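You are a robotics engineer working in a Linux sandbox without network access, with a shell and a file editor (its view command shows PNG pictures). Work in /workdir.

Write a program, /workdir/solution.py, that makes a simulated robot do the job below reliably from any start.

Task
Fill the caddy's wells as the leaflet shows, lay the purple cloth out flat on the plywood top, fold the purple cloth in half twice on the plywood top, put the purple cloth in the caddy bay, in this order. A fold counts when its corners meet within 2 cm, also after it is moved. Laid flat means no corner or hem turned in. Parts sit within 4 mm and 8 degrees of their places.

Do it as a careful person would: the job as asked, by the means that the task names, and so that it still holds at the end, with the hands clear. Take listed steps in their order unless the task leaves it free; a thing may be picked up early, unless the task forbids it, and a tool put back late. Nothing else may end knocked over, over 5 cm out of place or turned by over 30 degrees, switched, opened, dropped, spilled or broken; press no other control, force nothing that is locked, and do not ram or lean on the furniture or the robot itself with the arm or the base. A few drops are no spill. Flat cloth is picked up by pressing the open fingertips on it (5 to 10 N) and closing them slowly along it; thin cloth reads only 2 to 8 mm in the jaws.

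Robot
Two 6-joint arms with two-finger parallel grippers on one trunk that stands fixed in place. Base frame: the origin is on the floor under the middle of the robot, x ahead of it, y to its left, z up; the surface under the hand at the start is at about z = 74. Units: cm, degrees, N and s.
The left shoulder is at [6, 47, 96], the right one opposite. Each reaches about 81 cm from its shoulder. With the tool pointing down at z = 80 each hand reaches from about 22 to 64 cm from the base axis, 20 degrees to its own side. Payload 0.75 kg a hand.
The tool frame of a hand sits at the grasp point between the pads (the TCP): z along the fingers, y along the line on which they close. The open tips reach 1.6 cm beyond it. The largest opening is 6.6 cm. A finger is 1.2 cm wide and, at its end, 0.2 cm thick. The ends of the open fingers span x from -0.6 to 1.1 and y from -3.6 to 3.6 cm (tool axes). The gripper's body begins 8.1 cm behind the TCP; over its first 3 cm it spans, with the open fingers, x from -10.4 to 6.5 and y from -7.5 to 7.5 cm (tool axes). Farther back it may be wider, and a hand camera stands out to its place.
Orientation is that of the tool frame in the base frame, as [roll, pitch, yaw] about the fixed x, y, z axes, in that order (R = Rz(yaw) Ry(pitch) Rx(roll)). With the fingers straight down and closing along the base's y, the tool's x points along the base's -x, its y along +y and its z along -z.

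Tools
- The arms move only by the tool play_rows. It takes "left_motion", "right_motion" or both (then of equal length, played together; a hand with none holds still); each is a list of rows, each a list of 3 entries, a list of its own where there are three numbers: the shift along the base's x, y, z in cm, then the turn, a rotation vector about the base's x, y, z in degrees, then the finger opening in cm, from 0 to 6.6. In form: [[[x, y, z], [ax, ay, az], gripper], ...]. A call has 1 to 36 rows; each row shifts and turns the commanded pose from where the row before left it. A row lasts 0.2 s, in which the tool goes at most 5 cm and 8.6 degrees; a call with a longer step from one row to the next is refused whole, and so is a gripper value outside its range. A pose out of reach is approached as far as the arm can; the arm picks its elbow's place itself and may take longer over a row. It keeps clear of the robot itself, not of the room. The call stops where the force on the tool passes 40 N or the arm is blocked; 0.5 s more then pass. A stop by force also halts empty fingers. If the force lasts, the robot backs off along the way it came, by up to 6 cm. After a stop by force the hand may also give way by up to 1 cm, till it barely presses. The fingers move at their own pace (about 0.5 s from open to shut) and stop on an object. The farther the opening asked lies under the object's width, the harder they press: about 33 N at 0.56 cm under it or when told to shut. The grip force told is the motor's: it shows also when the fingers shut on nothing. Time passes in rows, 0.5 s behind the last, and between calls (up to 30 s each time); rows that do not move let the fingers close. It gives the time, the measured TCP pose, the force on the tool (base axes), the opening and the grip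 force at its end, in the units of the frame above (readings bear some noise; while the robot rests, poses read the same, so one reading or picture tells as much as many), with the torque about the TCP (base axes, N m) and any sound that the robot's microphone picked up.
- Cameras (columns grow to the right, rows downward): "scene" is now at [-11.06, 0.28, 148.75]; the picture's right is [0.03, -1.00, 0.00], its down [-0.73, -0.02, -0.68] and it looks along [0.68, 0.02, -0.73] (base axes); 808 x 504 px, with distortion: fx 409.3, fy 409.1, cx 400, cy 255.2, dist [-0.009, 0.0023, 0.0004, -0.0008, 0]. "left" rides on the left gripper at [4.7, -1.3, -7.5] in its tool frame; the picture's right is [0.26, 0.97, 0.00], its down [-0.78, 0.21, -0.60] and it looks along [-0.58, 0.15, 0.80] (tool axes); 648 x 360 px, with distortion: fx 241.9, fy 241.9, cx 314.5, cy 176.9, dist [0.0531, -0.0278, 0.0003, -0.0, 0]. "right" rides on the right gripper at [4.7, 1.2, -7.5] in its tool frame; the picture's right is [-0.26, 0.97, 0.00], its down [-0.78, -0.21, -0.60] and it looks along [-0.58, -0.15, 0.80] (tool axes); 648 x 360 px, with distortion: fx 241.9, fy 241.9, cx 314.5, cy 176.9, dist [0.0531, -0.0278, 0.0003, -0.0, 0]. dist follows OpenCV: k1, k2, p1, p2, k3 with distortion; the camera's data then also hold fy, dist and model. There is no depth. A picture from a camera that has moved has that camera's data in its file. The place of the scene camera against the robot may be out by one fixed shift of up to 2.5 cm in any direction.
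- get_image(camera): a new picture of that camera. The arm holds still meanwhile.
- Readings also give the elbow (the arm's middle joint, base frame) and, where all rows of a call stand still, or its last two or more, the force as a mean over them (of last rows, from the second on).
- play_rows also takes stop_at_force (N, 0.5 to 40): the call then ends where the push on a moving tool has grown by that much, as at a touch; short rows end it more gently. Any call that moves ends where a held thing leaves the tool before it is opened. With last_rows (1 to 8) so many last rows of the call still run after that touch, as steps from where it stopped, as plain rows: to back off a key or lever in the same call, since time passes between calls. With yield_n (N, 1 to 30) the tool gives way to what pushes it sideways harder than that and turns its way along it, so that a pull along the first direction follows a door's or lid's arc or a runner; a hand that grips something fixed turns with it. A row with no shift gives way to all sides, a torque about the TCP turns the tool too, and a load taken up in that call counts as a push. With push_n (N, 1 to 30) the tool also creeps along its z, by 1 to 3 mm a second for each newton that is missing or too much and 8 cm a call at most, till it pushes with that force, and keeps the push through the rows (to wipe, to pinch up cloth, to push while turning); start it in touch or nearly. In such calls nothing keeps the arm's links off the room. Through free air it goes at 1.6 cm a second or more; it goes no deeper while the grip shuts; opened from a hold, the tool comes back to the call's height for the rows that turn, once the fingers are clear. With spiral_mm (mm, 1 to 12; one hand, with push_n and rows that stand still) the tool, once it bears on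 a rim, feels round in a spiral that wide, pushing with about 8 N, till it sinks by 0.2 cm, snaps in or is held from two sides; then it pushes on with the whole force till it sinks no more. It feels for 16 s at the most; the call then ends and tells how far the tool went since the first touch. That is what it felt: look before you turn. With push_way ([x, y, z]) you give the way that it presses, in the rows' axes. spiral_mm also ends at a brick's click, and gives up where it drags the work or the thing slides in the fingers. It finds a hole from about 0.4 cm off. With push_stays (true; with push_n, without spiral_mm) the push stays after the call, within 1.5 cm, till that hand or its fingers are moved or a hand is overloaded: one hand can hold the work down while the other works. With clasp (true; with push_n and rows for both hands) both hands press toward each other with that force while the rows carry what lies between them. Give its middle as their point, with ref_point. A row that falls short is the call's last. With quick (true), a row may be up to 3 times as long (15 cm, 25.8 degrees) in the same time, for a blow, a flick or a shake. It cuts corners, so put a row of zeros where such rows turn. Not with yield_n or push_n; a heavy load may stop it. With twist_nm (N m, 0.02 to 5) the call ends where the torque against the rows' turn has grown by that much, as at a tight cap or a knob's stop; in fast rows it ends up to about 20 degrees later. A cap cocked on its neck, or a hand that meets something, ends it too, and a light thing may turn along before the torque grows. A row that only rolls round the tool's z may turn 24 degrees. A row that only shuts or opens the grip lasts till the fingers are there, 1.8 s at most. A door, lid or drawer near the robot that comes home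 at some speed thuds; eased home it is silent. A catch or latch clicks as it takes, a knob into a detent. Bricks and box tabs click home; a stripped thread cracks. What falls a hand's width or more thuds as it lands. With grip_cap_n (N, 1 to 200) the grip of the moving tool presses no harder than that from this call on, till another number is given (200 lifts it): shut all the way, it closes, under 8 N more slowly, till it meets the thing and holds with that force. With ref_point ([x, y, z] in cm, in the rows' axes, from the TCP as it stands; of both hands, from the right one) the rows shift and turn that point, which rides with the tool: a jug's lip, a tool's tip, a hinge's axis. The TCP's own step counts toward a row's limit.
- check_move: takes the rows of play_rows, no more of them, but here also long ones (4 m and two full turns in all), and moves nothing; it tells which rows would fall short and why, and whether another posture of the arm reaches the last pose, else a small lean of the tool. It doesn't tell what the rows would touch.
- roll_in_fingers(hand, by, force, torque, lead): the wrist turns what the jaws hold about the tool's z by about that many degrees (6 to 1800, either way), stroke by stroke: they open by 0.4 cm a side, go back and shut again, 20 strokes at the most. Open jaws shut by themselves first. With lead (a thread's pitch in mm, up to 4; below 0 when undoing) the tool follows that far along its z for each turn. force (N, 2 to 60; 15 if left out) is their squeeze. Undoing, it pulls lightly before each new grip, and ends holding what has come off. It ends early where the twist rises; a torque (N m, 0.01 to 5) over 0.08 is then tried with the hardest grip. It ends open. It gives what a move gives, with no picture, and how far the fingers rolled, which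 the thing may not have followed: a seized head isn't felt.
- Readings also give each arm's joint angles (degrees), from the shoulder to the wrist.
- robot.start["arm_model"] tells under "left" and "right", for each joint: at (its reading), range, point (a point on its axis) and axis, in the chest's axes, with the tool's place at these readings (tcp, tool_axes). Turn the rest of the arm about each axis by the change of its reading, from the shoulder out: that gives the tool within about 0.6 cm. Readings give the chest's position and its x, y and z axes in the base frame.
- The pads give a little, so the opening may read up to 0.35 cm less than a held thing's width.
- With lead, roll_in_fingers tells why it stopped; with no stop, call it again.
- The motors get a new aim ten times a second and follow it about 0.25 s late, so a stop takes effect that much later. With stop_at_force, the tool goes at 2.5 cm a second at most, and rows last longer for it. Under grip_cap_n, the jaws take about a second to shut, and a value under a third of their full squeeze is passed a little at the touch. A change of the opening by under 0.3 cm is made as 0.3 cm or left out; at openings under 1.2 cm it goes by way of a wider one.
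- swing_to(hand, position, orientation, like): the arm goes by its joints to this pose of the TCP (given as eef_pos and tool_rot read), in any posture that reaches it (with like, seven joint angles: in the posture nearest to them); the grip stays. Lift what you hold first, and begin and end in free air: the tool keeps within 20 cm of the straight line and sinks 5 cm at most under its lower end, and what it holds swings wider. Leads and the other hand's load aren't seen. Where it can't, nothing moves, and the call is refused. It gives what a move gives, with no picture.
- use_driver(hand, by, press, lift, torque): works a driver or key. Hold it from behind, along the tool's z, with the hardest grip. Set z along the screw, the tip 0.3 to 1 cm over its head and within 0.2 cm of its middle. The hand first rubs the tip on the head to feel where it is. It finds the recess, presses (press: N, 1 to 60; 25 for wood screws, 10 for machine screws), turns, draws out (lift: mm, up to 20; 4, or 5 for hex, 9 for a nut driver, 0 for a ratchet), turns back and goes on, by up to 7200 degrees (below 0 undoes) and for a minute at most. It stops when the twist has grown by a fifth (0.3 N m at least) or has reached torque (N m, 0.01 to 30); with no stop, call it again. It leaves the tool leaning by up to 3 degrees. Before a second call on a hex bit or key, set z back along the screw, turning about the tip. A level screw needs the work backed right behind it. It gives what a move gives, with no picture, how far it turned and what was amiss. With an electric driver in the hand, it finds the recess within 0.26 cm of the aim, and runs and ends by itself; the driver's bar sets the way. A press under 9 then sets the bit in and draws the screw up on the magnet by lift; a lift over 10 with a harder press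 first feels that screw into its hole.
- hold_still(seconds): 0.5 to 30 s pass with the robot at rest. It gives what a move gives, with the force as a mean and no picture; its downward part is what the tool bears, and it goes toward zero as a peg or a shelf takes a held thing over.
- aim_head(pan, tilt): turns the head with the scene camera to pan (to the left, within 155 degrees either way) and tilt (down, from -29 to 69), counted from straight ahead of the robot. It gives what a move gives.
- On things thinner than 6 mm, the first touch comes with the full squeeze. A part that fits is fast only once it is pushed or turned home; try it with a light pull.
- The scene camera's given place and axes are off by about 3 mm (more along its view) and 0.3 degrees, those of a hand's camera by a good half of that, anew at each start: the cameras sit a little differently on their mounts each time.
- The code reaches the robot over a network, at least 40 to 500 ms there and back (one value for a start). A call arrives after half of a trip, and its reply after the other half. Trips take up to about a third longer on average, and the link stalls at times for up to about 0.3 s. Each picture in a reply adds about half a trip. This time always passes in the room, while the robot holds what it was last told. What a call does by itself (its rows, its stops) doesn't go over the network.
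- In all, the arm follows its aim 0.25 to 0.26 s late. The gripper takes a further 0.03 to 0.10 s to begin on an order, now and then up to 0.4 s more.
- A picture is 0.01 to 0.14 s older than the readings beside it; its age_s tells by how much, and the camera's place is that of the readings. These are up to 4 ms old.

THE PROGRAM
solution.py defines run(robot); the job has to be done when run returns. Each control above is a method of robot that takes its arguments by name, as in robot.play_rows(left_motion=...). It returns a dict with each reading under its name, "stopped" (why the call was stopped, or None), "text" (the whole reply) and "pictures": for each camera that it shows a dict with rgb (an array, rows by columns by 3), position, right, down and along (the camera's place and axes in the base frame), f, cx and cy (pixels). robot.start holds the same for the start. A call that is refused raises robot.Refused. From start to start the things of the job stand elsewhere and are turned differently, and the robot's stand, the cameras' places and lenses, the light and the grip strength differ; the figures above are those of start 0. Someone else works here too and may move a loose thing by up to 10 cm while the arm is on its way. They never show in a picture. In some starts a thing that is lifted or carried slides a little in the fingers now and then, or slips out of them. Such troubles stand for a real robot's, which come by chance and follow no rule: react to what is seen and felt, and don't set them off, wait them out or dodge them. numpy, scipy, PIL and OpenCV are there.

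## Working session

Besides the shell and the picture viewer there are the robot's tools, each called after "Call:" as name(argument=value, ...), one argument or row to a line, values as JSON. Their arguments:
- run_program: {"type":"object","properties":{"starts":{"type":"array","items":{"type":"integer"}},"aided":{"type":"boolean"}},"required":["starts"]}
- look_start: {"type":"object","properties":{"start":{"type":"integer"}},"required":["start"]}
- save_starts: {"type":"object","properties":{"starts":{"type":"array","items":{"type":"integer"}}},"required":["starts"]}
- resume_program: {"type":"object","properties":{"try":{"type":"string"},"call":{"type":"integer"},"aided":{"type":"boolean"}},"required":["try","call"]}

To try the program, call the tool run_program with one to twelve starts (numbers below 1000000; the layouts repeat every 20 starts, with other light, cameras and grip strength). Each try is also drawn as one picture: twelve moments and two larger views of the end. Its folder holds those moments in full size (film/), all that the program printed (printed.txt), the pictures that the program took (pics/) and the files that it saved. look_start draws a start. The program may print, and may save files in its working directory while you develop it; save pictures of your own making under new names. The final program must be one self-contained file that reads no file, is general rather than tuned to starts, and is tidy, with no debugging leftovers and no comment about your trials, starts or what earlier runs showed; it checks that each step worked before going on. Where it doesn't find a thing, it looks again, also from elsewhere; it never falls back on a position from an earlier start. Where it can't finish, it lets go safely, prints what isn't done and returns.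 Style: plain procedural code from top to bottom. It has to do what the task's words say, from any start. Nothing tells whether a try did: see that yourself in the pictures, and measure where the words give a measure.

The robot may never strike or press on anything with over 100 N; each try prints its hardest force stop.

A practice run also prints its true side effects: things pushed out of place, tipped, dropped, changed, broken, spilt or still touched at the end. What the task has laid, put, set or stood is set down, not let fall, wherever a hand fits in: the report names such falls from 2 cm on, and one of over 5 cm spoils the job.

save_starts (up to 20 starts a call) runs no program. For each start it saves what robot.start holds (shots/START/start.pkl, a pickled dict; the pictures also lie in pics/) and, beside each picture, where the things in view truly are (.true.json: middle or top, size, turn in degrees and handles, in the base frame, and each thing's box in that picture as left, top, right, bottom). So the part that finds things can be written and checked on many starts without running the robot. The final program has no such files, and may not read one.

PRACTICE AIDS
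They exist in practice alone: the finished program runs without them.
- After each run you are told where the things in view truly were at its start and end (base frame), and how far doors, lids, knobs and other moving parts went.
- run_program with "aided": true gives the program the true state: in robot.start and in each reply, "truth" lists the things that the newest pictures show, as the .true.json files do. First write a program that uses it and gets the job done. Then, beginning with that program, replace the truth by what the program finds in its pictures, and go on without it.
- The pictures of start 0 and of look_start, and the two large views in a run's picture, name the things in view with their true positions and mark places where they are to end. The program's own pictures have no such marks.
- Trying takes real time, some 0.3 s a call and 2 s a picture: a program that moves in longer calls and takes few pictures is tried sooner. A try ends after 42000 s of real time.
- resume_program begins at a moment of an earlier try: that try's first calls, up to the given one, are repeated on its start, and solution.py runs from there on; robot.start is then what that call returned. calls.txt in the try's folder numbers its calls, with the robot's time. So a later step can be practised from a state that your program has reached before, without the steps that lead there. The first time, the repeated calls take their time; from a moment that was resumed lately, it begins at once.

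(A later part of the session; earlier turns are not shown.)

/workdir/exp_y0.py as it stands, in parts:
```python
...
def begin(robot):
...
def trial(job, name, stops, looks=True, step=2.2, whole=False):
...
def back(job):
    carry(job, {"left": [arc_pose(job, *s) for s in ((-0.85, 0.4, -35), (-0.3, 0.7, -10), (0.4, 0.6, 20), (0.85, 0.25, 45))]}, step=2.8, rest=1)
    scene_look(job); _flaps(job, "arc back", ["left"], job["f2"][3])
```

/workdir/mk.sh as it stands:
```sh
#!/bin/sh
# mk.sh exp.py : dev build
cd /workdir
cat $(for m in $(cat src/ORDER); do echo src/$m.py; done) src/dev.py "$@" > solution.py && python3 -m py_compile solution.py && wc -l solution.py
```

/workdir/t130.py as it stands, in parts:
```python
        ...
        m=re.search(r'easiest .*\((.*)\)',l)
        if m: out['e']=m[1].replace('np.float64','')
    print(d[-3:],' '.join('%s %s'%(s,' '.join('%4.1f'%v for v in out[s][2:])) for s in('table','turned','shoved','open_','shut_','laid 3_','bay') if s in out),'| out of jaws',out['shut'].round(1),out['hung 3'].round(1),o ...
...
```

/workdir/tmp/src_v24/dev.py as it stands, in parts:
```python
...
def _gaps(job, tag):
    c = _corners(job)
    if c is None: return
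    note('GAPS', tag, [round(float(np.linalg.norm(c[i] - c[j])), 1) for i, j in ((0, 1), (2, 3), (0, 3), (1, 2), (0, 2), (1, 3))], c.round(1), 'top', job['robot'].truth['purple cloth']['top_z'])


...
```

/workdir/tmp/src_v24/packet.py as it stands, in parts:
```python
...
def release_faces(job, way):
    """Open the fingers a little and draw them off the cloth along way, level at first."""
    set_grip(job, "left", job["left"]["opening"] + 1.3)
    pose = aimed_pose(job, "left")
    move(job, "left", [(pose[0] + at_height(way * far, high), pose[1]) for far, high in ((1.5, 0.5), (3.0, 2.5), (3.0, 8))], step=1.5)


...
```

View /workdir/tmp/a.png

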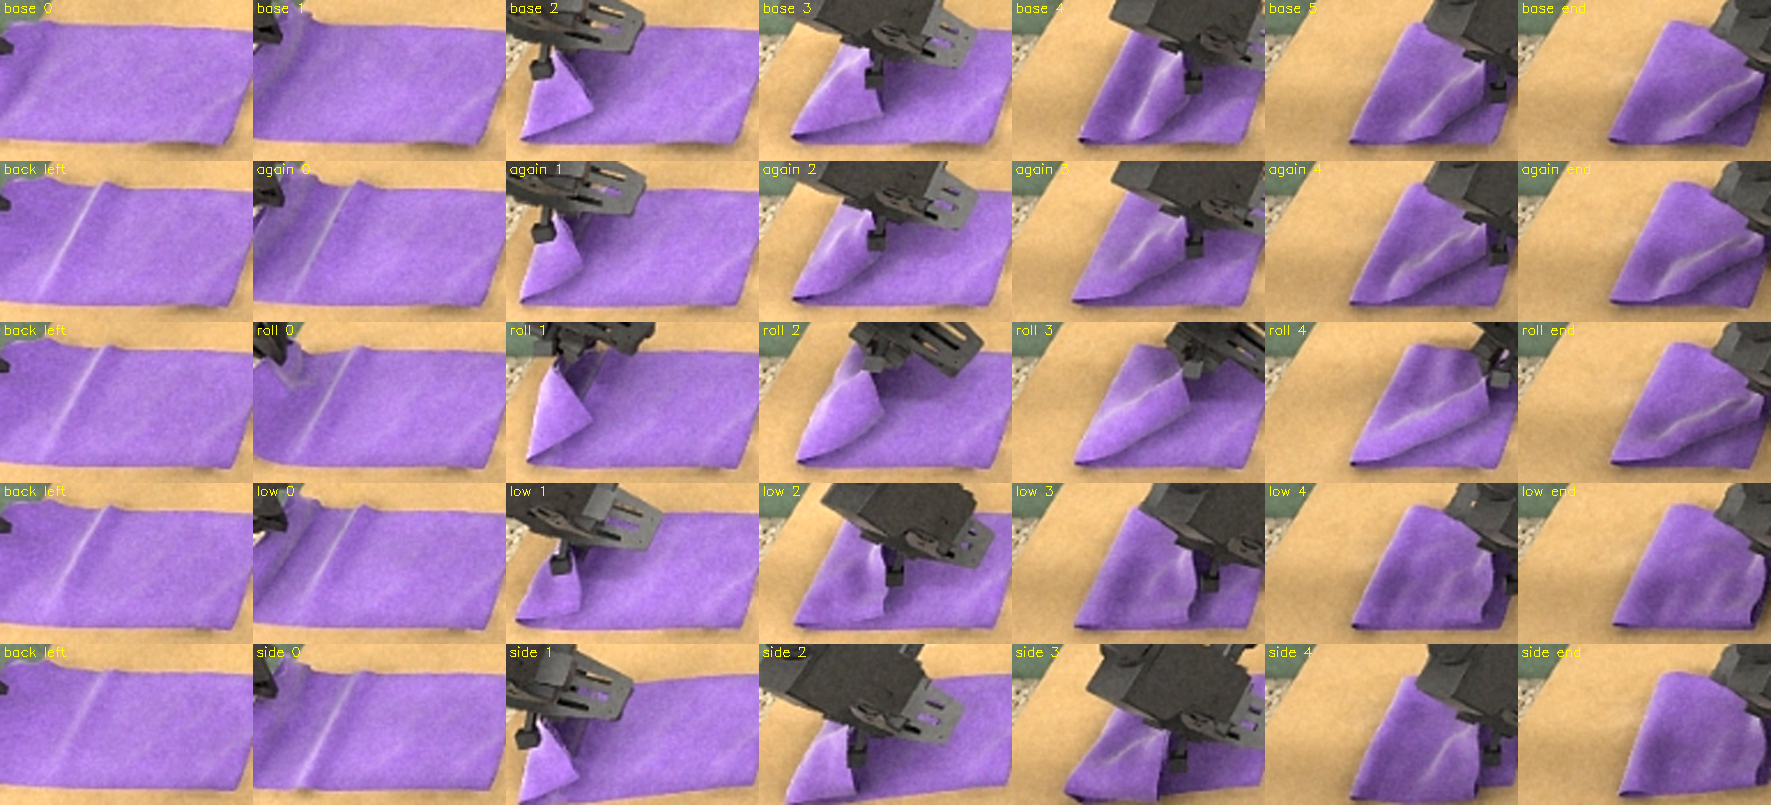

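```bash
cd /workdir && cat > exp_y1.py <<'E'


def run(robot):
    job = begin(robot)
    low = ((0.88, 0.15, 45), (0.66, 0.27, 5), (0.35, 0.28, -35), (-0.1, 0.25, -48), (-0.55, 0.2, -48), (-0.9, 0.15, -48))
    trial(job, "low", low)
    back(job)
    trial(job, "lower", [(f, min(h, 0.21), l) for f, h, l in low[1:]])
    back(job)
    trial(job, "lowfast", low[1:], whole=True)
    release_faces(job, -job["f2"][1])
    _gaps(job, "fold2")
E
./mk.sh tmp/resY.py exp_y0.py exp_y1.py; grep -E "SEE|FAULT|FORCED|lack|SURVEY|STOPPED|CURLING|FLAPS over|tuck |\] lay|place " runs/066_start227/log.txt | sed -n '/FORCED/,$p' | sed -E 's/np.float64//g; s/array//g; s/\[\[.*\]\]//; s/([0-9]\.[0-9])[0-9]+/\1/g' | cut -c1-130 | grep -v "SEE" | head -150
```

```text
3323 solution.py
[175 366 488] FORCED REDO
[183 381 509] lay [1.0, 0.0] [47.0, 55.0] [53, 11, 43, 3, 2]
[192 405 563] lay [-1.0, 0.0] [47.0, 55.0] [53, 8, 34, 23, 16]
[201 435 632] lay [1.0, 0.0] [47.0, 55.0] [30, 11, 43, 3, 2]
[206 448 659] lack 109.5 21.9 (([51.1, 46.7]), (-19.0)) [0, 0, 0, 0] [0, 0, 0, 0]
[212 464 683] lack 63.8 19.6 (([28.5,  6.0]), (-33.0)) [0, 0, 0, 0] [0, 0, 0, 0]
[218 480 708] lack 52.2 19.1 (([53.9, 50.1]), (25.0)) [0, 0, 0, 0] [0, 0, 0, 0]
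[224 495 729] lack 51.3 18.2 (([27.8, 26.5]), (17.0)) [0, 0, 0, 0] [0, 0, 0, 0]
[230 509 750] lack 40.6 17.8 (([51.0, 57.7]), (-8.0)) [0, 0, 0, 0] [0, 0, 0, 0]
[236 523 776] lack 40.9 16.9 (([40.0, 66.8]), (24.0)) [0, 0, 0, 0] [0, 0, 0, 0]
[242 538 799] lack 83.2 16.5 (([40.5, 29.7]), (19.0)) [0, 0, 0, 0] [0, 0, 0, 0]
[252 560 840] lay [1.0, 0.0] [47.0, 55.0] [47, 11, 42, 3, 2]
[261 581 876] lay [-1.0, 0.0] [47.0, 55.0] [53, 7, 33, 23, 16]
[270 601 909] STOPPED ['left'] stopped in row 7 (left hand): the held thing left the tool; the commanded pose is now the  [(([55.6
[271 607 920] lay [1.0, 0.0] [47.0, 55.0] [26, 11, 42, 3, 2]
[276 620 940] lack 91.6 18.0 (([48.3, 62.8]), (25.0)) [0, 0, 0, 0] [0, 0, 0, 0]
[282 635 961] lack 42.5 15.9 (([39.2,  9.8]), (23.0)) [0, 0, 0, 0] [0, 0, 0, 0]
[288 650 981] lack 39.1 17.7 (([20.6, 53.1]), (-15.0)) [0, 0, 0, 0] [0, 0, 0, 0]
[294 665 1002] lack 87.1 16.3 (([55.2 , 30.2]), (5.0)) [0, 0, 0, 0] [0, 0, 0, 0]
[300 677 1018] lack 79.9 15.6 (([46.2, 62.7]), (-22.0)) [0, 0, 0, 0] [0, 0, 0, 0]
[310 702 1052] lay [1.0, 0.0] [47.0, 55.0] [34, 11, 43, 3, 2]
[319 724 1100] lay [-1.0, 0.0] [47.0, 55.0] [52, 7, 33, 23, 16]
[328 750 1153] lay [1.0, 0.0] [47.0, 55.0] [32, 11, 43, 3, 2]
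[333 764 1174] lack 117.4 22.3 (([47.5, 63.4 ]), (20.0)) [0, 0, 0, 0] [0, 0, 0, 0]
[339 778 1198] lack 119.9 23.3 (([30.2,  9.7]), (-20.0)) [0, 0, 0, 0] [0, 0, 0, 0]
[345 793 1220] lack 104.9 20.3 (([47.5, 51.1]), (-43.0)) [0, 0, 0, 0] [0, 0, 0, 0]
[351 809 1239] lack 65.8 19.3 (([25.6 , 12.1]), (-45.0)) [0, 0, 0, 0] [0, 0, 0, 0]
[357 824 1261] lack 43.7 18.3 (([71.3, 51.6]), (6.0)) [0, 0, 0, 0] [0, 0, 0, 0]
[363 837 1278] lack 85.7 18.6 (([44.2, 46.3]), (-42.0)) [0, 0, 0, 0] [0, 0, 0, 0]
[369 851 1298] lack 67.4 19.2 (([65.8 , 67.4]), (44.0)) [0, 0, 0, 0] [0, 0, 0, 0]
[379 875 1333] lay [1.0, 0.0] [47.0, 55.0] [34, 11, 43, 3, 2]
[388 897 1374] lay [-1.0, 0.0] [47.0, 55.0] [53, 7, 33, 23, 16]
[397 917 1412] lay [1.0, 0.0] [47.0, 55.0] [22, 11, 43, 3, 2]
[402 930 1435] lack 54.5 17.1 (([48.0, 60.2]), (35.0)) [0, 0, 0, 0] [0, 0, 0, 0]
[408 945 1454] lack 52.5 15.3 (([36.3, 23.6]), (38.0)) [0, 0, 0, 0] [0, 0, 0, 0]
[414 959 1477] lack 29.3 14.2 (([39.6, 59.8]), (39.0)) [0, 0, 0, 0] [0, 0, 0, 0]
[420 973 1493] lack 31.5 13.6 (([36.6, 27.7]), (27.0)) [0, 0, 0, 0] [0, 0, 0, 0]
[426 988 1511] lack 30.1 13.5 (([57.8, 56.7]), (31.0)) [0, 0, 0, 0] [0, 0, 0, 0]
[432 1004 1532] lack 32.1 12.3 (([33.3, 23.2]), (10.0)) [0, 0, 0, 0] [0, 0, 0, 0]
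[442 1032 1580] lay [-1.0, 0.0] [47.0, 55.0] [39, 7, 33, 23, 16]
[451 1057 1630] lay [1.0, 0.0] [47.0, 55.0] [9, 11, 43, 3, 2]
[460 1079 1665] lay [-1.0, 0.0] [47.0, 55.0] [53, 7, 33, 23, 16]
[465 1091 1687] lack 48.3 21.3 (([45.5, 45.3]), (12.0)) [0, 0, 0, 0] [0, 0, 0, 0]
[471 1106 1704] lack 49.5 21.0 (([44.1, 19.8]), (-16.0)) [0, 0, 0, 0] [0, 0, 0, 0]
[477 1120 1720] lack 105.8 20.9 (([50.5, 50.8]), (-20.0)) [0, 0, 0, 0] [0, 0, 0, 0]
[491 1154 1777] lay [1.0, 0.0] [47.0, 55.0] [43, 11, 43, 3, 2]
[500 1176 1817] lay [-1.0, 0.0] [47.0, 55.0] [52, 7, 33, 23, 16]
[505 1193 1848] lack 61.4 15.9 (([45.8, 57.0 ]), (-44.0)) [0, 0, 0, 0] [0, 0, 0, 0]
[511 1209 1869] lack 54.0 16.7 (([26.9, 17.8]), (-26.0)) [0, 0, 0, 0] [0, 0, 0, 0]
[517 1224 1888] lack 31.8 8.4 (([54.6, 50.3]), (19.0)) [0, 0, 0, 0] [0, 0, 0, 0]
[523 1240 1910] lack 54.5 8.8 (([33.7, 21.6]), (-8.0)) [0, 0, 0, 0] [0, 0, 0, 0]
[529 1254 1928] lack 23.6 6.8 (([57.5, 51.7]), (28.0)) [0, 0, 0, 0] [0, 0, 0, 0]
[535 1270 1945] lack 23.3 6.9 (([35.6, 24.6]), (2.0)) [0, 0, 0, 0] [0, 0, 0, 0]
[541 1283 1963] lack 47.3 6.4 (([44.9, 52.0 ]), (6.0)) [0, 0, 0, 0] [0, 0, 0, 0]
[541 1283 1963] tuck 96.2 [43.5, 66.9] 6.3 goal [45.0, 65.2]
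[543 1285 1965] lack 22.9 6.4 (([44.9, 52.0]), (6.0)) [0, 0, 0, 0] [0, 0, 0, 0]
[543 1285 1965] tuck -79.9 [47.0, 42.2] 6.1 goal [45.0, 65.2]
[549 1298 1983] tuck -40.7 [59.9, 31.1] 6.4 goal [45.0, 65.2]
[555 1311 2002] tuck 2.9 [49.0, 53.3] 5.8 goal [45.0, 65.2]
[561 1324 2019] tuck 38.0 [61.3, 61.0] 5.1 goal [45.0, 65.2]
[567 1336 2038] tuck -110.4 [38.0, 33.1] 7.0 goal [45.0, 65.2]
[573 1350 2056] tuck -154.0 [26.9, 29.9] 7.2 goal [45.0, 65.2]
[579 1363 2076] tuck 162.1 [40.8, 46.3] 5.0 goal [45.0, 65.2]
[585 1375 2091] tuck 132.6 [38.5, 54.2] 6.7 goal [45.0, 65.2]
[591 1387 2113] tuck 101.1 [37.3, 69.6] 6.2 goal [45.0, 65.2]
[597 1399 2128] tuck 97.8 [43.0, 65.5] 4.5 goal [45.0, 65.2]
[603 1410 2152] FLAPS over left tip [43.1, 68.1, 74.4] hold 3.9 A[-13.2, 0.1, -10.0] B[-8.9, -13.3, 0.0] C[12.1, -17.6, 1.5] D[12.
[611 1427 2181] lack 10.4 4.0 (([43.5, 46.5]), (-5.0)) [0, 0, 0, 0] [0, 0, 0, 0]
[617 1441 2199] lack 7.8 4.0 (([35.1, 29.0]), (-4.0)) [0, 0, 0, 0] [0, 0, 0, 0]
[623 1454 2219] lack 5.4 4.2 (([53.7, 53.6]), (3.0)) [0, 0, 0, 0] [0, 0, 0, 0]
[629 1467 2236] lack 6.9 4.1 (([39.7, 38.0]), (3.0)) [0, 0, 0, 0] [0, 0, 0, 0]
[629 1467 2236] tuck 57.1 [48.7, 52.0] 4.1 goal [45.0, 65.2]
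[635 1479 2253] tuck 70.7 [47.1, 63.7] 4.7 goal [45.0, 65.2]
[641 1490 2276] FLAPS over left tip [47.6, 68.1, 74.3] hold 3.9 A[-20.4, 0.8, 0.0] B[-7.6, -21.4, 0.0] C[16.9, -14.1, 1.6] D[5.2, 
[649 1507 2308] lack 4.7 3.7 (([46.4, 42.6]), (23.0)) [0, 0, 0, 0] [0, 0, 0, 0]
[649 1507 2308] tuck -120.2 [37.9, 27.9] 3.7 goal [45.0, 65.2]
[655 1518 2322] tuck -131.6 [29.0, 37.0] 3.2 goal [45.0, 65.2]
[661 1533 2341] tuck -176.7 [27.6, 30.4] 4.5 goal [45.0, 65.2]
[667 1547 2358] tuck 140.2 [42.0, 57.4] 4.1 goal [45.0, 65.2]
[673 1560 2375] tuck 114.4 [35.9, 57.4] 4.1 goal [45.0, 65.2]
[679 1572 2392] tuck 98.7 [43.8, 65.0] 3.0 goal [45.0, 65.2]
[685 1582 2412] FLAPS over left tip [44.1, 68.3, 74.3] hold 3.9 A[21.7, -9.2, 0.2] B[0.8, 0.3, -6.7] C[-19.0, -9.9, 1.3] D[1.1, -2
[695 1603 2442] FAULT 3 0.4 [0, 0, 0, 0] [0, 0, 0, 0]
[707 1625 2477] FAULT 2 0.3 [0, 0, 0, 1] [0, 0, 0, 1]
[712 1638 2506] STOPPED ['left'] out of reach [(([64. , 43. , 75.8]), ([-4.2, -0.1, 13.9]))]
[719 1650 2518] FAULT 0 0.9 [0, 0, 1, 1] [0, 0, 1, 1]
[719 1650 2518] tuck -178.0 [26.4, 41.2] 0.0 goal [45.0, 65.2]
[725 1663 2540] tuck -211.0 [37.4, 59.3] 0.0 goal [45.0, 65.2]
[731 1676 2561] tuck -242.0 [34.7, 62.5] 0.0 goal [45.0, 65.2]
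[737 1689 2581] tuck -261.0 [46.0, 63.3] 0.0 goal [45.0, 65.2]
[745 1703 2609] FLAPS over left tip [46.2, 69.0, 74.4] hold 3.9 A[2.0, -32.5, 0.0] B[21.5, -12.4, 0.2] C[0.6, 5.9, -4.0] D[-17.4, 
[754 1719 2640] CURLING outer [46.2, 0.9, -0.5] force [11.4, 11.3, 3.2] corner [0.2, 3.0, -4.4] edge err 0.8
[756 1722 2648] CURLING outer [46.3, 0.2, -1.6] force [7.6, 9.1, 6.8] corner [0.6, -0.6, -2.5] edge err 0.8
```

Call:
resume_program(
  try="066_start224",
  call=241,
  aided=true,
)

```text
start 224: the program ran to its end; ended at 524 s after 36 calls; force stops 0; side effects: none; picture: runs/068_start224/film.png
truly, at the start (base frame, cm): wax tin middle [48.7, -23.3, 76.4], turned -123.0 degrees; pocket lube can middle [60.2, -28.7, 79.6], turned -139.0 degrees; tyre sealant bottle middle [34.4, -42.9, 78.6], turned -73.0 degrees; chrome polish bottle middle [41.8, -32.4, 78.9], turned 102.0 degrees; visor spray bottle middle [36.8, -23.8, 79.0], turned 19.0 degrees; touch-up paint bottle middle [60.8, -21.6, 77.4], turned 4.0 degrees; spare bulb case middle [42.4, -41.9, 76.9], turned 158.0 degrees; purple cloth middle [45.1, 33.6, 75.9], its own corners [[40.6, 33.2, 74.1], [46.2, 25.1, 74.1], [39.3, 28.9, 77.4], [52.1, 44.9, 74.1]], 22% lying open; plywood top top [61.0, 5.0, 74.0], turned -90.0 degrees; caddy bay top [39.6, -5.0, 74.4], turned -90.0 degrees; care kit caddy middle [46.0, -5.0, 75.5], turned -90.0 degrees
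truly, at the end (base frame, cm): wax tin middle [48.7, -23.3, 76.4], turned -123.0 degrees; pocket lube can middle [60.2, -28.7, 79.6], turned -139.0 degrees; tyre sealant bottle middle [34.4, -42.9, 78.6], turned -73.0 degrees; chrome polish bottle middle [41.8, -32.4, 78.9], turned 102.0 degrees; visor spray bottle middle [36.8, -23.8, 79.0], turned 19.0 degrees; touch-up paint bottle middle [60.8, -21.6, 77.4], turned 4.0 degrees; spare bulb case middle [42.4, -41.9, 76.9], turned 158.0 degrees; purple cloth middle [35.0, 48.2, 74.5], its own corners [[41.4, 41.0, 75.8], [41.8, 41.3, 74.1], [42.1, 41.2, 74.4], [41.7, 41.5, 75.6]], 27% lying open; plywood top top [61.0, 5.0, 74.0], turned -90.0 degrees; caddy bay top [39.6, -5.0, 74.4], turned -90.0 degrees
low tuck 0.10
lower tuck 0.09
lowfast tuck 0.09
```

```bash
cd /workdir && cat src/ORDER && wc -l src/*.py && cat src/packet.py
```

```text
base camera colours caddy items room partsee motion calib grasp fill clothsee touch flatten fold packet main
   190 src/base.py
   159 src/caddy.py
    76 src/calib.py
   139 src/camera.py
   148 src/clothsee.py
    47 src/colours.py
   153 src/dev.py
   377 src/fill.py
   460 src/flatten.py
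   101 src/fold.py
   140 src/grasp.py
   127 src/items.py
    79 src/main.py
   283 src/motion.py
   233 src/packet.py
   216 src/partsee.py
   151 src/room.py
   171 src/touch.py
  3250 total


# -------------------------------------- the second fold, and into the bay

# All layers of a folded cloth are held only by their faces, where they stand out over the top's left edge.
STRIP_OVERHANG, PACKET_OVERHANG, JAWS_OUT, FACE_LEAN, FACE_OPENING = 2.0, 2.15, 0.25, 75, 6.0
# The upper half is laid so much longer than the lower, for it creeps back when the cloth is carried.
UPPER_LEAD = 0.7
# A fresh fold stands up in a loop. Fingers that press this far from the packet's middle keep clear of it.
CLEAR_OF_LOOP = (1, -2)
# The way of the fingertips in the second fold: as shares of their reach from its line, along and up, and the tool's lean.
# It is low, so that the cloth rolls over and its free corners never hang down.
TURNING = ((0.88, 0.17, 45), (0.66, 0.32, 5), (0.35, 0.38, -30), (-0.1, 0.38, -42), (-0.55, 0.32, -42), (-0.9, 0.22, -42))
# How far right of the bay's middle the folded cloth's edge is seen when it lies in the middle.
SEEN_IN_BAY = 8.65


def folded_box(outline):
    """Middle, yaw (within 45 degrees) and the sides along x and y of the rectangle that fits the outline."""
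    yaw = wrap(cv2.minAreaRect(outline.astype(np.float32))[2], 90)
    low, high = np.percentile(turned(outline, -yaw), [4, 96], axis=0)
    return turned((low + high) / 2, yaw), yaw, high - low


def fitted_box(points, box):
    """The box made to fit these points of its rim; a side that they don't show stays where it is."""
    middle, yaw, size = box

    def misses(values, scale):
        local = turned(points - middle, -yaw - values[4])
        gaps = np.c_[values[:2] - local, local - values[2:4]]
        ranked = np.sort(gaps, 1)
        return np.r_[ranked[:, 3] * (ranked[:, 2] < -1.0), 0.3 * scale * (values - np.r_[-size / 2, size / 2, 0])]

    values = np.r_[-size / 2, size / 2, 0]
    for scale in (1.0, 0.3):
        values = least_squares(misses, values, args=(scale,), loss="cauchy", f_scale=scale).x
    return middle + turned((values[:2] + values[2:4]) / 2, yaw + values[4]), yaw + values[4], values[2:4] - values[:2]


def box_from_above(job, box, azimuth=0):
    """The box of the folded cloth as the left hand's camera sees it, or None; and the picture. Of a strip it sees the open side."""
    outline, seen, cam = close_outline(job, "left", box[0] + [5.0 if box[2][1] > 22 else -0.5, 0], 33, tool_rot(azimuth))
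    if seen.sum() < 60:
        return None, cam
    if seen.mean() > 0.9:
        box = folded_box(outline)
    box = fitted_box(outline[seen], box)
    note("box", box, seen.mean())
    return box, cam


def box_on_top(job):
    """The box of the folded cloth as the head sees it, or None."""
    outline = look_at_cloth(job)
    return None if outline is None else folded_box(outline)


def measured_box(job, expected):
    """The box from above and the picture; where the cloth doesn't lie as expected, the head looks for it first."""
    box, cam = box_from_above(job, expected)
    if box is None or np.abs(box[2] - expected[2]).max() > 2 or np.linalg.norm(box[0] - expected[0]) > 4:
        box = box_on_top(job)
        note("LOOK AGAIN", expected, box)
        if box is not None:
            box, cam = box_from_above(job, box)
    return box, cam


def edge_place(job, box):
    """The place on the top's left edge where the folded cloth is pushed over it."""
    x = max(box[0][0], 35.0, near_edge(job) + 10)
    return np.array([x, left_edge(job, x)])


def hang_over_edge(job, box, quarters, overhang):
    """Turn the folded cloth by so many quarter turns and push its left end over the top's edge. Gives its box there and the edge's y, or None."""
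    length, (x, edge) = box[2][1], edge_place(job, box)
    for count in range(-quarters, 4):
        (middle, yaw, size), turns_left = box, max(-count, 0)
        swing, end = 100 * (turns_left > 0), np.array([x, edge + overhang - 7 - 6 * turns_left])
        press = np.array(CLEAR_OF_LOOP) if turns_left == 2 else turned([0, length / 2 - 7], swing)
        shove(job, middle + turned(press, yaw), yaw, swing - yaw, end)
        box, cam = measured_box(job, (end - turned(press, swing), 0.0, size))
        if box is None or abs(box[2][1] - length) > 4:
            return None
        middle, yaw, size = box
        if turns_left:
            _gaps(job, "turned")  # DEV
            continue
        box = (middle + turned([0, (length - size[1]) / 2], yaw), yaw, np.array([size[0], length]))
        edge = edge_in_hand(job, cam, middle[0], 9.5)
        note("overhang", box[0][1] + length / 2 - edge, yaw, "seen", middle[1] + size[1] / 2 - edge); _gaps(job, "shoved")
        if abs(box[0][1] + length / 2 - edge - overhang) < 0.37 + 0.11 * count and abs(yaw) < 4 + count:
            return box, edge
    return None


def face_pose(job, xy, height, yaw, lean, slant):
    """The pose with the fingertips at this place, pointing down and to the right by lean and away from the robot by slant."""
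    rot = rot_z(yaw) @ rot_x(-lean) @ tool_rot(0, slant)
    return at_height(xy, job["table"] + height) - rot @ TIP, rot


def below_rim(job, spot, gap, height, yaw, lean, slant):
    """The pose with the lower of the open fingertips this far outside the top's edge, and this high."""
    pos, rot = face_pose(job, spot + [0, gap + 0.5 * abs(math.sin(math.radians(slant)))], height, yaw, lean, slant)
    return pos - rot[:, 1] * FACE_OPENING / 2, rot


def grip_faces(job, spot, *attitude):
    """Shut the left hand on the cloth that stands out at this spot of the edge, the lower finger rising along the top's side."""
    cross_to(job, "left", below_rim(job, spot, 4, 2.5, *attitude), FACE_OPENING)
    move(job, "left", [below_rim(job, spot, 4, -2.3, *attitude)], step=2.5)
    arrive(job, {"left": below_rim(job, spot, 1.2, -2.3, *attitude)}, 0.25, 2, step=1.5)
    low = below_rim(job, spot, JAWS_OUT, -1.9, *attitude)
    move(job, "left", [low], step=0.6, rest=1)
    _flaps(job, "open", ["left"], attitude[0], True)  # DEV
    drift = face_pose(job, spot - [0, 0.1], 0.45, *attitude)[0] - low[0]
    play(job, "left", [(drift / 5, np.zeros(3), grip) for grip in (5.0, 4.0, 3.0, 2.0, 1.0)] + still_rows(0, 2), grip_cap_n=200)
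    _flaps(job, "shut", ["left"], attitude[0], True)  # DEV
    return THINNEST_HOLD < job["left"]["opening"] < 2.0


def easiest(job, choices, poses_of):
    """The choice whose poses are least awkward for the left hand; each choice begins with its own cost."""
    costs = [choice[0] + sum(max(awkwardness(job, "left", pose, 1.0) - 5, 0) for pose in poses_of(*choice[1:])) for choice in choices]
    note("easiest", min(costs), choices[int(np.argmin(costs))])
    return choices[int(np.argmin(costs))][1:]


def release_faces(job, way):
    """Open the fingers a little and draw them off the cloth along way, level at first."""
    set_grip(job, "left", job["left"]["opening"] + 1.3)
    pose = aimed_pose(job, "left")
    move(job, "left", [(pose[0] + at_height(way * far, high), pose[1]) for far, high in ((1.5, 0.5), (3.0, 2.5), (3.0, 8))], step=1.5)


def take_by_faces(job, box, quarters, overhang, across, slants):
    """Push the folded cloth over the edge and grip it there, so far across from its middle line. Gives its box and the hand's slant, or None."""
    for turns in (quarters, 0, 0):
        placed = hang_over_edge(job, box, turns, overhang)
        if placed is None:
            return None
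        box, edge = placed
        along, line = direction(box[1] + 90), box[0] + turned([across, 0], box[1])
        spot = line + along * (edge - line[1]) / along[1]
        choices = [(0.3 * abs(lean - FACE_LEAN) + 0.1 * slant, lean, slant) for lean in range(45, 81, 5) for slant in slants]
        lean, slant = easiest(job, choices, lambda lean, slant: [below_rim(job, spot, 4, -2.3, box[1], lean, slant)])
        if grip_faces(job, spot, box[1], lean, slant):
            return box, slant
        release_faces(job, along)
    return None


def fold_again(job, box):
    """Turn the strip's left half over onto its right half. Gives the box where it should then lie, or None."""
    taken = take_by_faces(job, box, 0, STRIP_OVERHANG, 2.0, (0, 10, 20))
    if taken is None:
        return None
    (middle, yaw, size), slant = taken
    along, tips = direction(yaw + 90), fingertips(job, "left")[:2]
    reach = (tips - middle) @ along
    line = tips - reach * along
    arc = [face_pose(job, line + along * far * reach, high * reach, yaw, lean, slant) for far, high, lean in TURNING]
    held = all(carry(job, {"left": [pose]}, step=2.2, rest=1) for pose in arc)
    arrive(job, {"left": face_pose(job, line - along * (reach + UPPER_LEAD), 1.5, yaw, -45, slant)}, 0.25, 2, step=1.5)
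    _flaps(job, "laid 2", ["left"], yaw, True)  # DEV
    release_faces(job, -along)
    return (middle - along * HALF / 2, yaw, np.array([size[0], HALF])) if held else None


def bay_middle(job):
    return caddy_point(job["caddy"], (BAY_END + WALL - CADDY_HALF[0]) / 2, 0, 0)[:2]


def leaning_pose(job, xy, height, yaw, lean, slant):
    """A face pose that leans more where the arm's reach demands it."""
    poses = [face_pose(job, xy, height, yaw, more, slant) for more in range(lean, 88, 3)]
    return max(poses, key=lambda pose: min(joint_margin(joints_at(job, "left", *pose)), 1))


def bay_path(job, grip, short, slant):
    """The poses in which the hanging cloth is set down at the bay's right side and laid back; grip is where it is held, from its middle."""
    yaw, hanging = job["caddy"]["yaw"], HALF / 2 + grip[1] - 0.5
    end = bay_middle(job) + turned(grip + [0, short - 1.0], yaw)
    stops = ((12, hanging + 5.5, 12), (12, hanging + 1.2, 12), (7, hanging - 1.5, 20), (3.5, hanging - 4.5, 28), (1, 4.5 + 0.3 * short, 36), (0, 2.0 + 0.5 * short, 42))
    return [leaning_pose(job, end - direction(yaw + 90) * far, high, yaw, lean, slant) for far, high, lean in stops]


def put_in_bay(job, box, quarters):
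    """Take the folded cloth by its open end, so many quarter turns from the left, and lay it in the bay. Gives whether the hand held it."""
    overhang, across = PACKET_OVERHANG, -1.8
    spot, grip = edge_place(job, box) + [across, 0], np.array([across, box[2][1] / 2 - overhang])
    choices = [(0.1 * abs(slant) + 3 * short + 0.1 * math.degrees(math.asin(-bay_path(job, grip, short, slant)[1][1][1, 2])), short, slant)
               for short in (0, 1, 2, 3) for slant in range(-20, 41, 10)]
    short, slant = easiest(job, choices, lambda *choice: bay_path(job, grip, *choice) + [below_rim(job, spot, 4, -2.3, 0, 50, choice[1])])
    taken = take_by_faces(job, box, quarters, overhang, across, [slant])
    if taken is None:
        return False
    (middle, yaw, _), _ = taken
    along, spot = direction(yaw + 90), fingertips(job, "left")[:2]
    note("grip", grip, turned(spot - middle, -yaw), short, slant)
    track_caddy(job, scene_look(job))
    path = [face_pose(job, spot - along * far, high, yaw, lean, slant) for far, high, lean in ((1.75, 5, 45), (6, 11.5, 22), (12, 18, 12))]
    laying = bay_path(job, turned(spot - middle, -yaw), short, slant)
    halfway = leaning_pose(job, np.mean([path[-1][0], laying[0][0]], 0)[:2], 18, yaw, 12, slant)
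    held = carry(job, {"left": path + [halfway, laying[0]]}, step=3, rest=2)
    _flaps(job, "hung 3", ["left"], 0, True)  # DEV
    held = held and carry(job, {"left": laying[1:3]}, step=1.4, rest=1)
    _flaps(job, "landed 3", ["left"], 0, True)  # DEV
    held = held and carry(job, {"left": laying[3:]}, step=1.6, rest=2)
    _flaps(job, "laid 3", ["left"], 0, True)  # DEV
    release_faces(job, 0.6 * along)
    return held


def settle_in_bay(job, size):
    """Draw the folded cloth off the bay's left wall if it lies on that. Gives whether it then lies in the bay."""
    for tries_left in (2, 1, 0):
        box, _ = box_from_above(job, (bay_middle(job), job["caddy"]["yaw"], size), -90)
        if box is None:
            return False
        right = box[0] - turned([0, box[2][1] / 2], box[1])
        offset = turned(right - bay_middle(job), -job["caddy"]["yaw"]) + [0, SEEN_IN_BAY]
        note("in bay", offset, box); _gaps(job, "bay")
        if not (tries_left and 1.2 < offset[1] < 8):
            break
        park(job, "left")
        way = direction(job["caddy"]["yaw"] - 90)
        slide(job, right - 2.5 * way, right + (offset[1] - 2.5) * way, "right", 1.3)
        park(job, "right")
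    return np.abs(offset).max() < 2.3 and box[2].max() < 18.5
```

```bash
cd /workdir && cat exp_y0.py && cat exp_y1.py && cat src/main.py
```

```text
DEV_LIMIT = 3000
BASE = ((0.88, 0.17, 45), (0.66, 0.32, 5), (0.35, 0.38, -30), (-0.1, 0.38, -42), (-0.55, 0.32, -42), (-0.9, 0.22, -42))
STATES = {475: (13.25, -1.63, 20)}


def begin(robot):
    robot = _Spy(robot)
    job = resumed(robot)
    take_readings(job, robot.hold_still(seconds=0.5))
    reach, yaw, slant = STATES[int(robot.start["t"])]
    along = direction(yaw + 90)
    job["f2"] = (fingertips(job, "left")[:2] - reach * along, along, reach, yaw, slant)
    return job


def arc_pose(job, far, high, lean, side=0.0, roll=0.0, swing=0.0):
    line, along, reach, yaw, slant = job["f2"]
    pos, rot = face_pose(job, line + along * far * reach + direction(yaw) * side, high * reach, yaw, lean, slant)
    new = rot_z(swing) @ rot_vec(at_height(along, 0) * roll) @ rot
    return pos + rot @ TIP - new @ TIP, new


def tuck_score(job):
    line, along, reach, yaw, slant = job["f2"]
    cam = scene_look(job)
    corner = line - turned([9.6, HALF], yaw)
    a, b = np.meshgrid(np.arange(2.5, 9, .25), np.linspace(-1.2, 1.2, 7), indexing='ij')
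    P = corner + turned(np.c_[a.ravel(), b.ravel()], yaw + 45)
    v = np.log(sample(cam['rgb'].astype(np.float32), project(cam, np.c_[P, np.full(len(P), 74.8)])).mean(-1).reshape(a.shape).mean(1))
    return (v[6:] - v[:-6]).max()


def trial(job, name, stops, looks=True, step=2.2, whole=False):
    line, along, reach, yaw, slant = job["f2"]
    if whole:
        carry(job, {"left": [arc_pose(job, *s) for s in stops]}, step=step, turn=8.3)
    else:
        for k, stop in enumerate(stops):
            carry(job, {"left": [arc_pose(job, *stop)]}, step=step, rest=1)
            if looks: scene_look(job); _flaps(job, "arc %s %d" % (name, k), ["left"], yaw)
    arrive(job, {"left": face_pose(job, line - along * (reach + UPPER_LEAD), 1.5, yaw, -45, slant)}, 0.25, 2, step=1.5)
    score = tuck_score(job)
    _flaps(job, "arc %s end" % name, ["left"], yaw)
    print(name, "tuck %.2f" % score)


def back(job):
    carry(job, {"left": [arc_pose(job, *s) for s in ((-0.85, 0.4, -35), (-0.3, 0.7, -10), (0.4, 0.6, 20), (0.85, 0.25, 45))]}, step=2.8, rest=1)
    scene_look(job); _flaps(job, "arc back", ["left"], job["f2"][3])


def run(robot):
    job = begin(robot)
    low = ((0.88, 0.15, 45), (0.66, 0.27, 5), (0.35, 0.28, -35), (-0.1, 0.25, -48), (-0.55, 0.2, -48), (-0.9, 0.15, -48))
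    trial(job, "low", low)
    back(job)
    trial(job, "lower", [(f, min(h, 0.21), l) for f, h, l in low[1:]])
    back(job)
    trial(job, "lowfast", low[1:], whole=True)
    release_faces(job, -job["f2"][1])
    _gaps(job, "fold2")


# ------------------------------------------------------------ the whole job

# The least and the most that an evenly folded cloth measures, and the deepest notch that its corners show.
STRIP_SIZES, PACKET_SIZES, DEEPEST_NOTCH = np.array([(13.3, 28.3), (16.3, 31.2)]), np.array([13.3, 16.4]), 0.42


def measures(box, sizes, leeway=0.0):
    note("measures", box and box[2])
    return box is not None and np.all(box[2] > sizes[0] - leeway) and np.all(box[2] < sizes[1] + leeway)


def fold_twice(job, middle, yaw, leeway):
    """Fold the flat cloth in half and, if its layers have come out even, once more. Gives its box if they are even then, else None."""
    _gaps(job, "flat")  # DEV
    strip = box_on_top(job) if fold_once(job, middle, yaw) else None
    _gaps(job, "fold1")  # DEV
    if not measures(strip, STRIP_SIZES, leeway) or max(corner_notch(job, strip, side) for side in (-1, 1)) > DEEPEST_NOTCH + leeway:
        return None
    if job["time"] < job["v"].pop("redo", 0): return note("FORCED REDO")  # DEV
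    box = fold_again(job, strip)
    box = box and measured_box(job, box)[0]
    _gaps(job, "fold2")  # DEV
    return box if measures(box, PACKET_SIZES, leeway) else None


def fold_and_stow(job):
    """Lay the cloth flat, fold it and put it in the bay, beginning anew where a step goes wrong. Gives what isn't done."""
    undone, box = "the cloth is not laid flat, folded and put in the bay", None
    for leeway in (0.0, 0.0, 0.3, 0.6, 1.2, 1.2):
        park(job, "left")
        track_caddy(job, scene_look(job))
        quarters = 0
        if not measures(box, PACKET_SIZES, leeway + 0.3):
            flat = lay_flat(job, folding_place(job))
            note("FLAT", flat)
            if flat is None:
                break
            undone, box, quarters = "the cloth is not folded and put in the bay", fold_twice(job, *flat, leeway), 2
        if box is None:
            continue
        if put_in_bay(job, box, quarters):
            if not settle_in_bay(job, box[2]):
                return "the folded cloth doesn't lie well in the bay"
            return None if measures(box, PACKET_SIZES) else "the corners of the cloth in the bay may not meet"
        undone, box = "the folded cloth is not in the bay", box_on_top(job)
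    return undone


def do_job(job):
    """Gives what isn't done, or None."""
    move_together(job, {hand: [(PARK[hand], tool_rot(0))] for hand in HANDS}, step=4.8, turn=8)
    if not find_caddy(job):
        return "nothing is done, for the caddy wasn't found"
    if job["robot"].truth: _shift(job)  # DEV
    for hand in HANDS:
        if not any(calibrate(job, hand) for _ in range(2)):
            return f"nothing is done, for the {hand} hand couldn't see the caddy"
        park(job, hand)
    if job["v"]["skip"]: job["seated"] = set(PARTS)  # DEV
    if not fill_wells(job):
        return "the cloth is untouched, and these parts are not in their wells: " + ", ".join(sorted(set(PARTS) - job["seated"]))
    park(job, "right")
    return fold_and_stow(job)


def run(robot):
    robot = _Spy(robot)  # DEV
    job = new_job(robot)
    job["v"] = _variant(job)  # DEV
    try:
        undone = do_job(job)
        for hand in HANDS:
            park(job, hand)
    except robot.Refused as refusal:
        undone = f"the job was broken off, for a move was refused ({refusal})"
    print("Not done: " + undone if undone else "Done.")
    note("END", undone); _gaps(job, "end")
```

```bash
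cd /workdir && cp solution.py tmp/solution_resume_068.py && python3 mkfinal.py install && wc solution.py && python3 -m py_compile solution.py && grep -n "DEV\|note(\|truth" solution.py | head; ls runs | tail -3
```

```text
unused at top: []
longest line 168 lines 3014 over 140: 8
  3014  20218 153136 solution.py
066_start239
067_start224
068_start224
```

Call:
look_start(
  start=0,
)

```text
t: 0.0
left_eef_pos: [34.8, 5.25, 100.91]
left_tool_rot: [179.2, -0.6, 179.7]
left_contact_force: [0.7, 0.4, 0.4]
left_ft_torque: [0.0, 0.01, 0.03]
left_opening: 6.59
left_gripper_force: 0.0
left_joint angles: [55.4, 32.8, 0.0, 51.8, 0.1, 96.6, 55.1]
left_elbow: [18.1, 29.5, 118.0]
right_eef_pos: [42.4, -28.3, 101.73]
right_tool_rot: [-179.5, -0.8, -179.9]
right_contact_force: [-0.7, -0.3, 0.4]
right_ft_torque: [-0.05, 0.04, -0.01]
right_opening: 6.59
right_gripper_force: 0.1
right_joint angles: [27.2, 10.6, 0.0, 84.6, 0.0, 85.8, 27.0]
right_elbow: [16.09, -41.8, 124.41]
chest position: [-0.0, 0.01, 96.01]
chest axes: [[1.0, -0.0002, 0.0], [0.0002, 1.0, 0.0], [0.0, 0.0, 1.0]]
head pan, tilt: [1.7, 47.2]
pictures: runs/069_start0/pics/000_scene.png, runs/069_start0/pics/000_right.png, runs/069_start0/pics/000_left.png
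```

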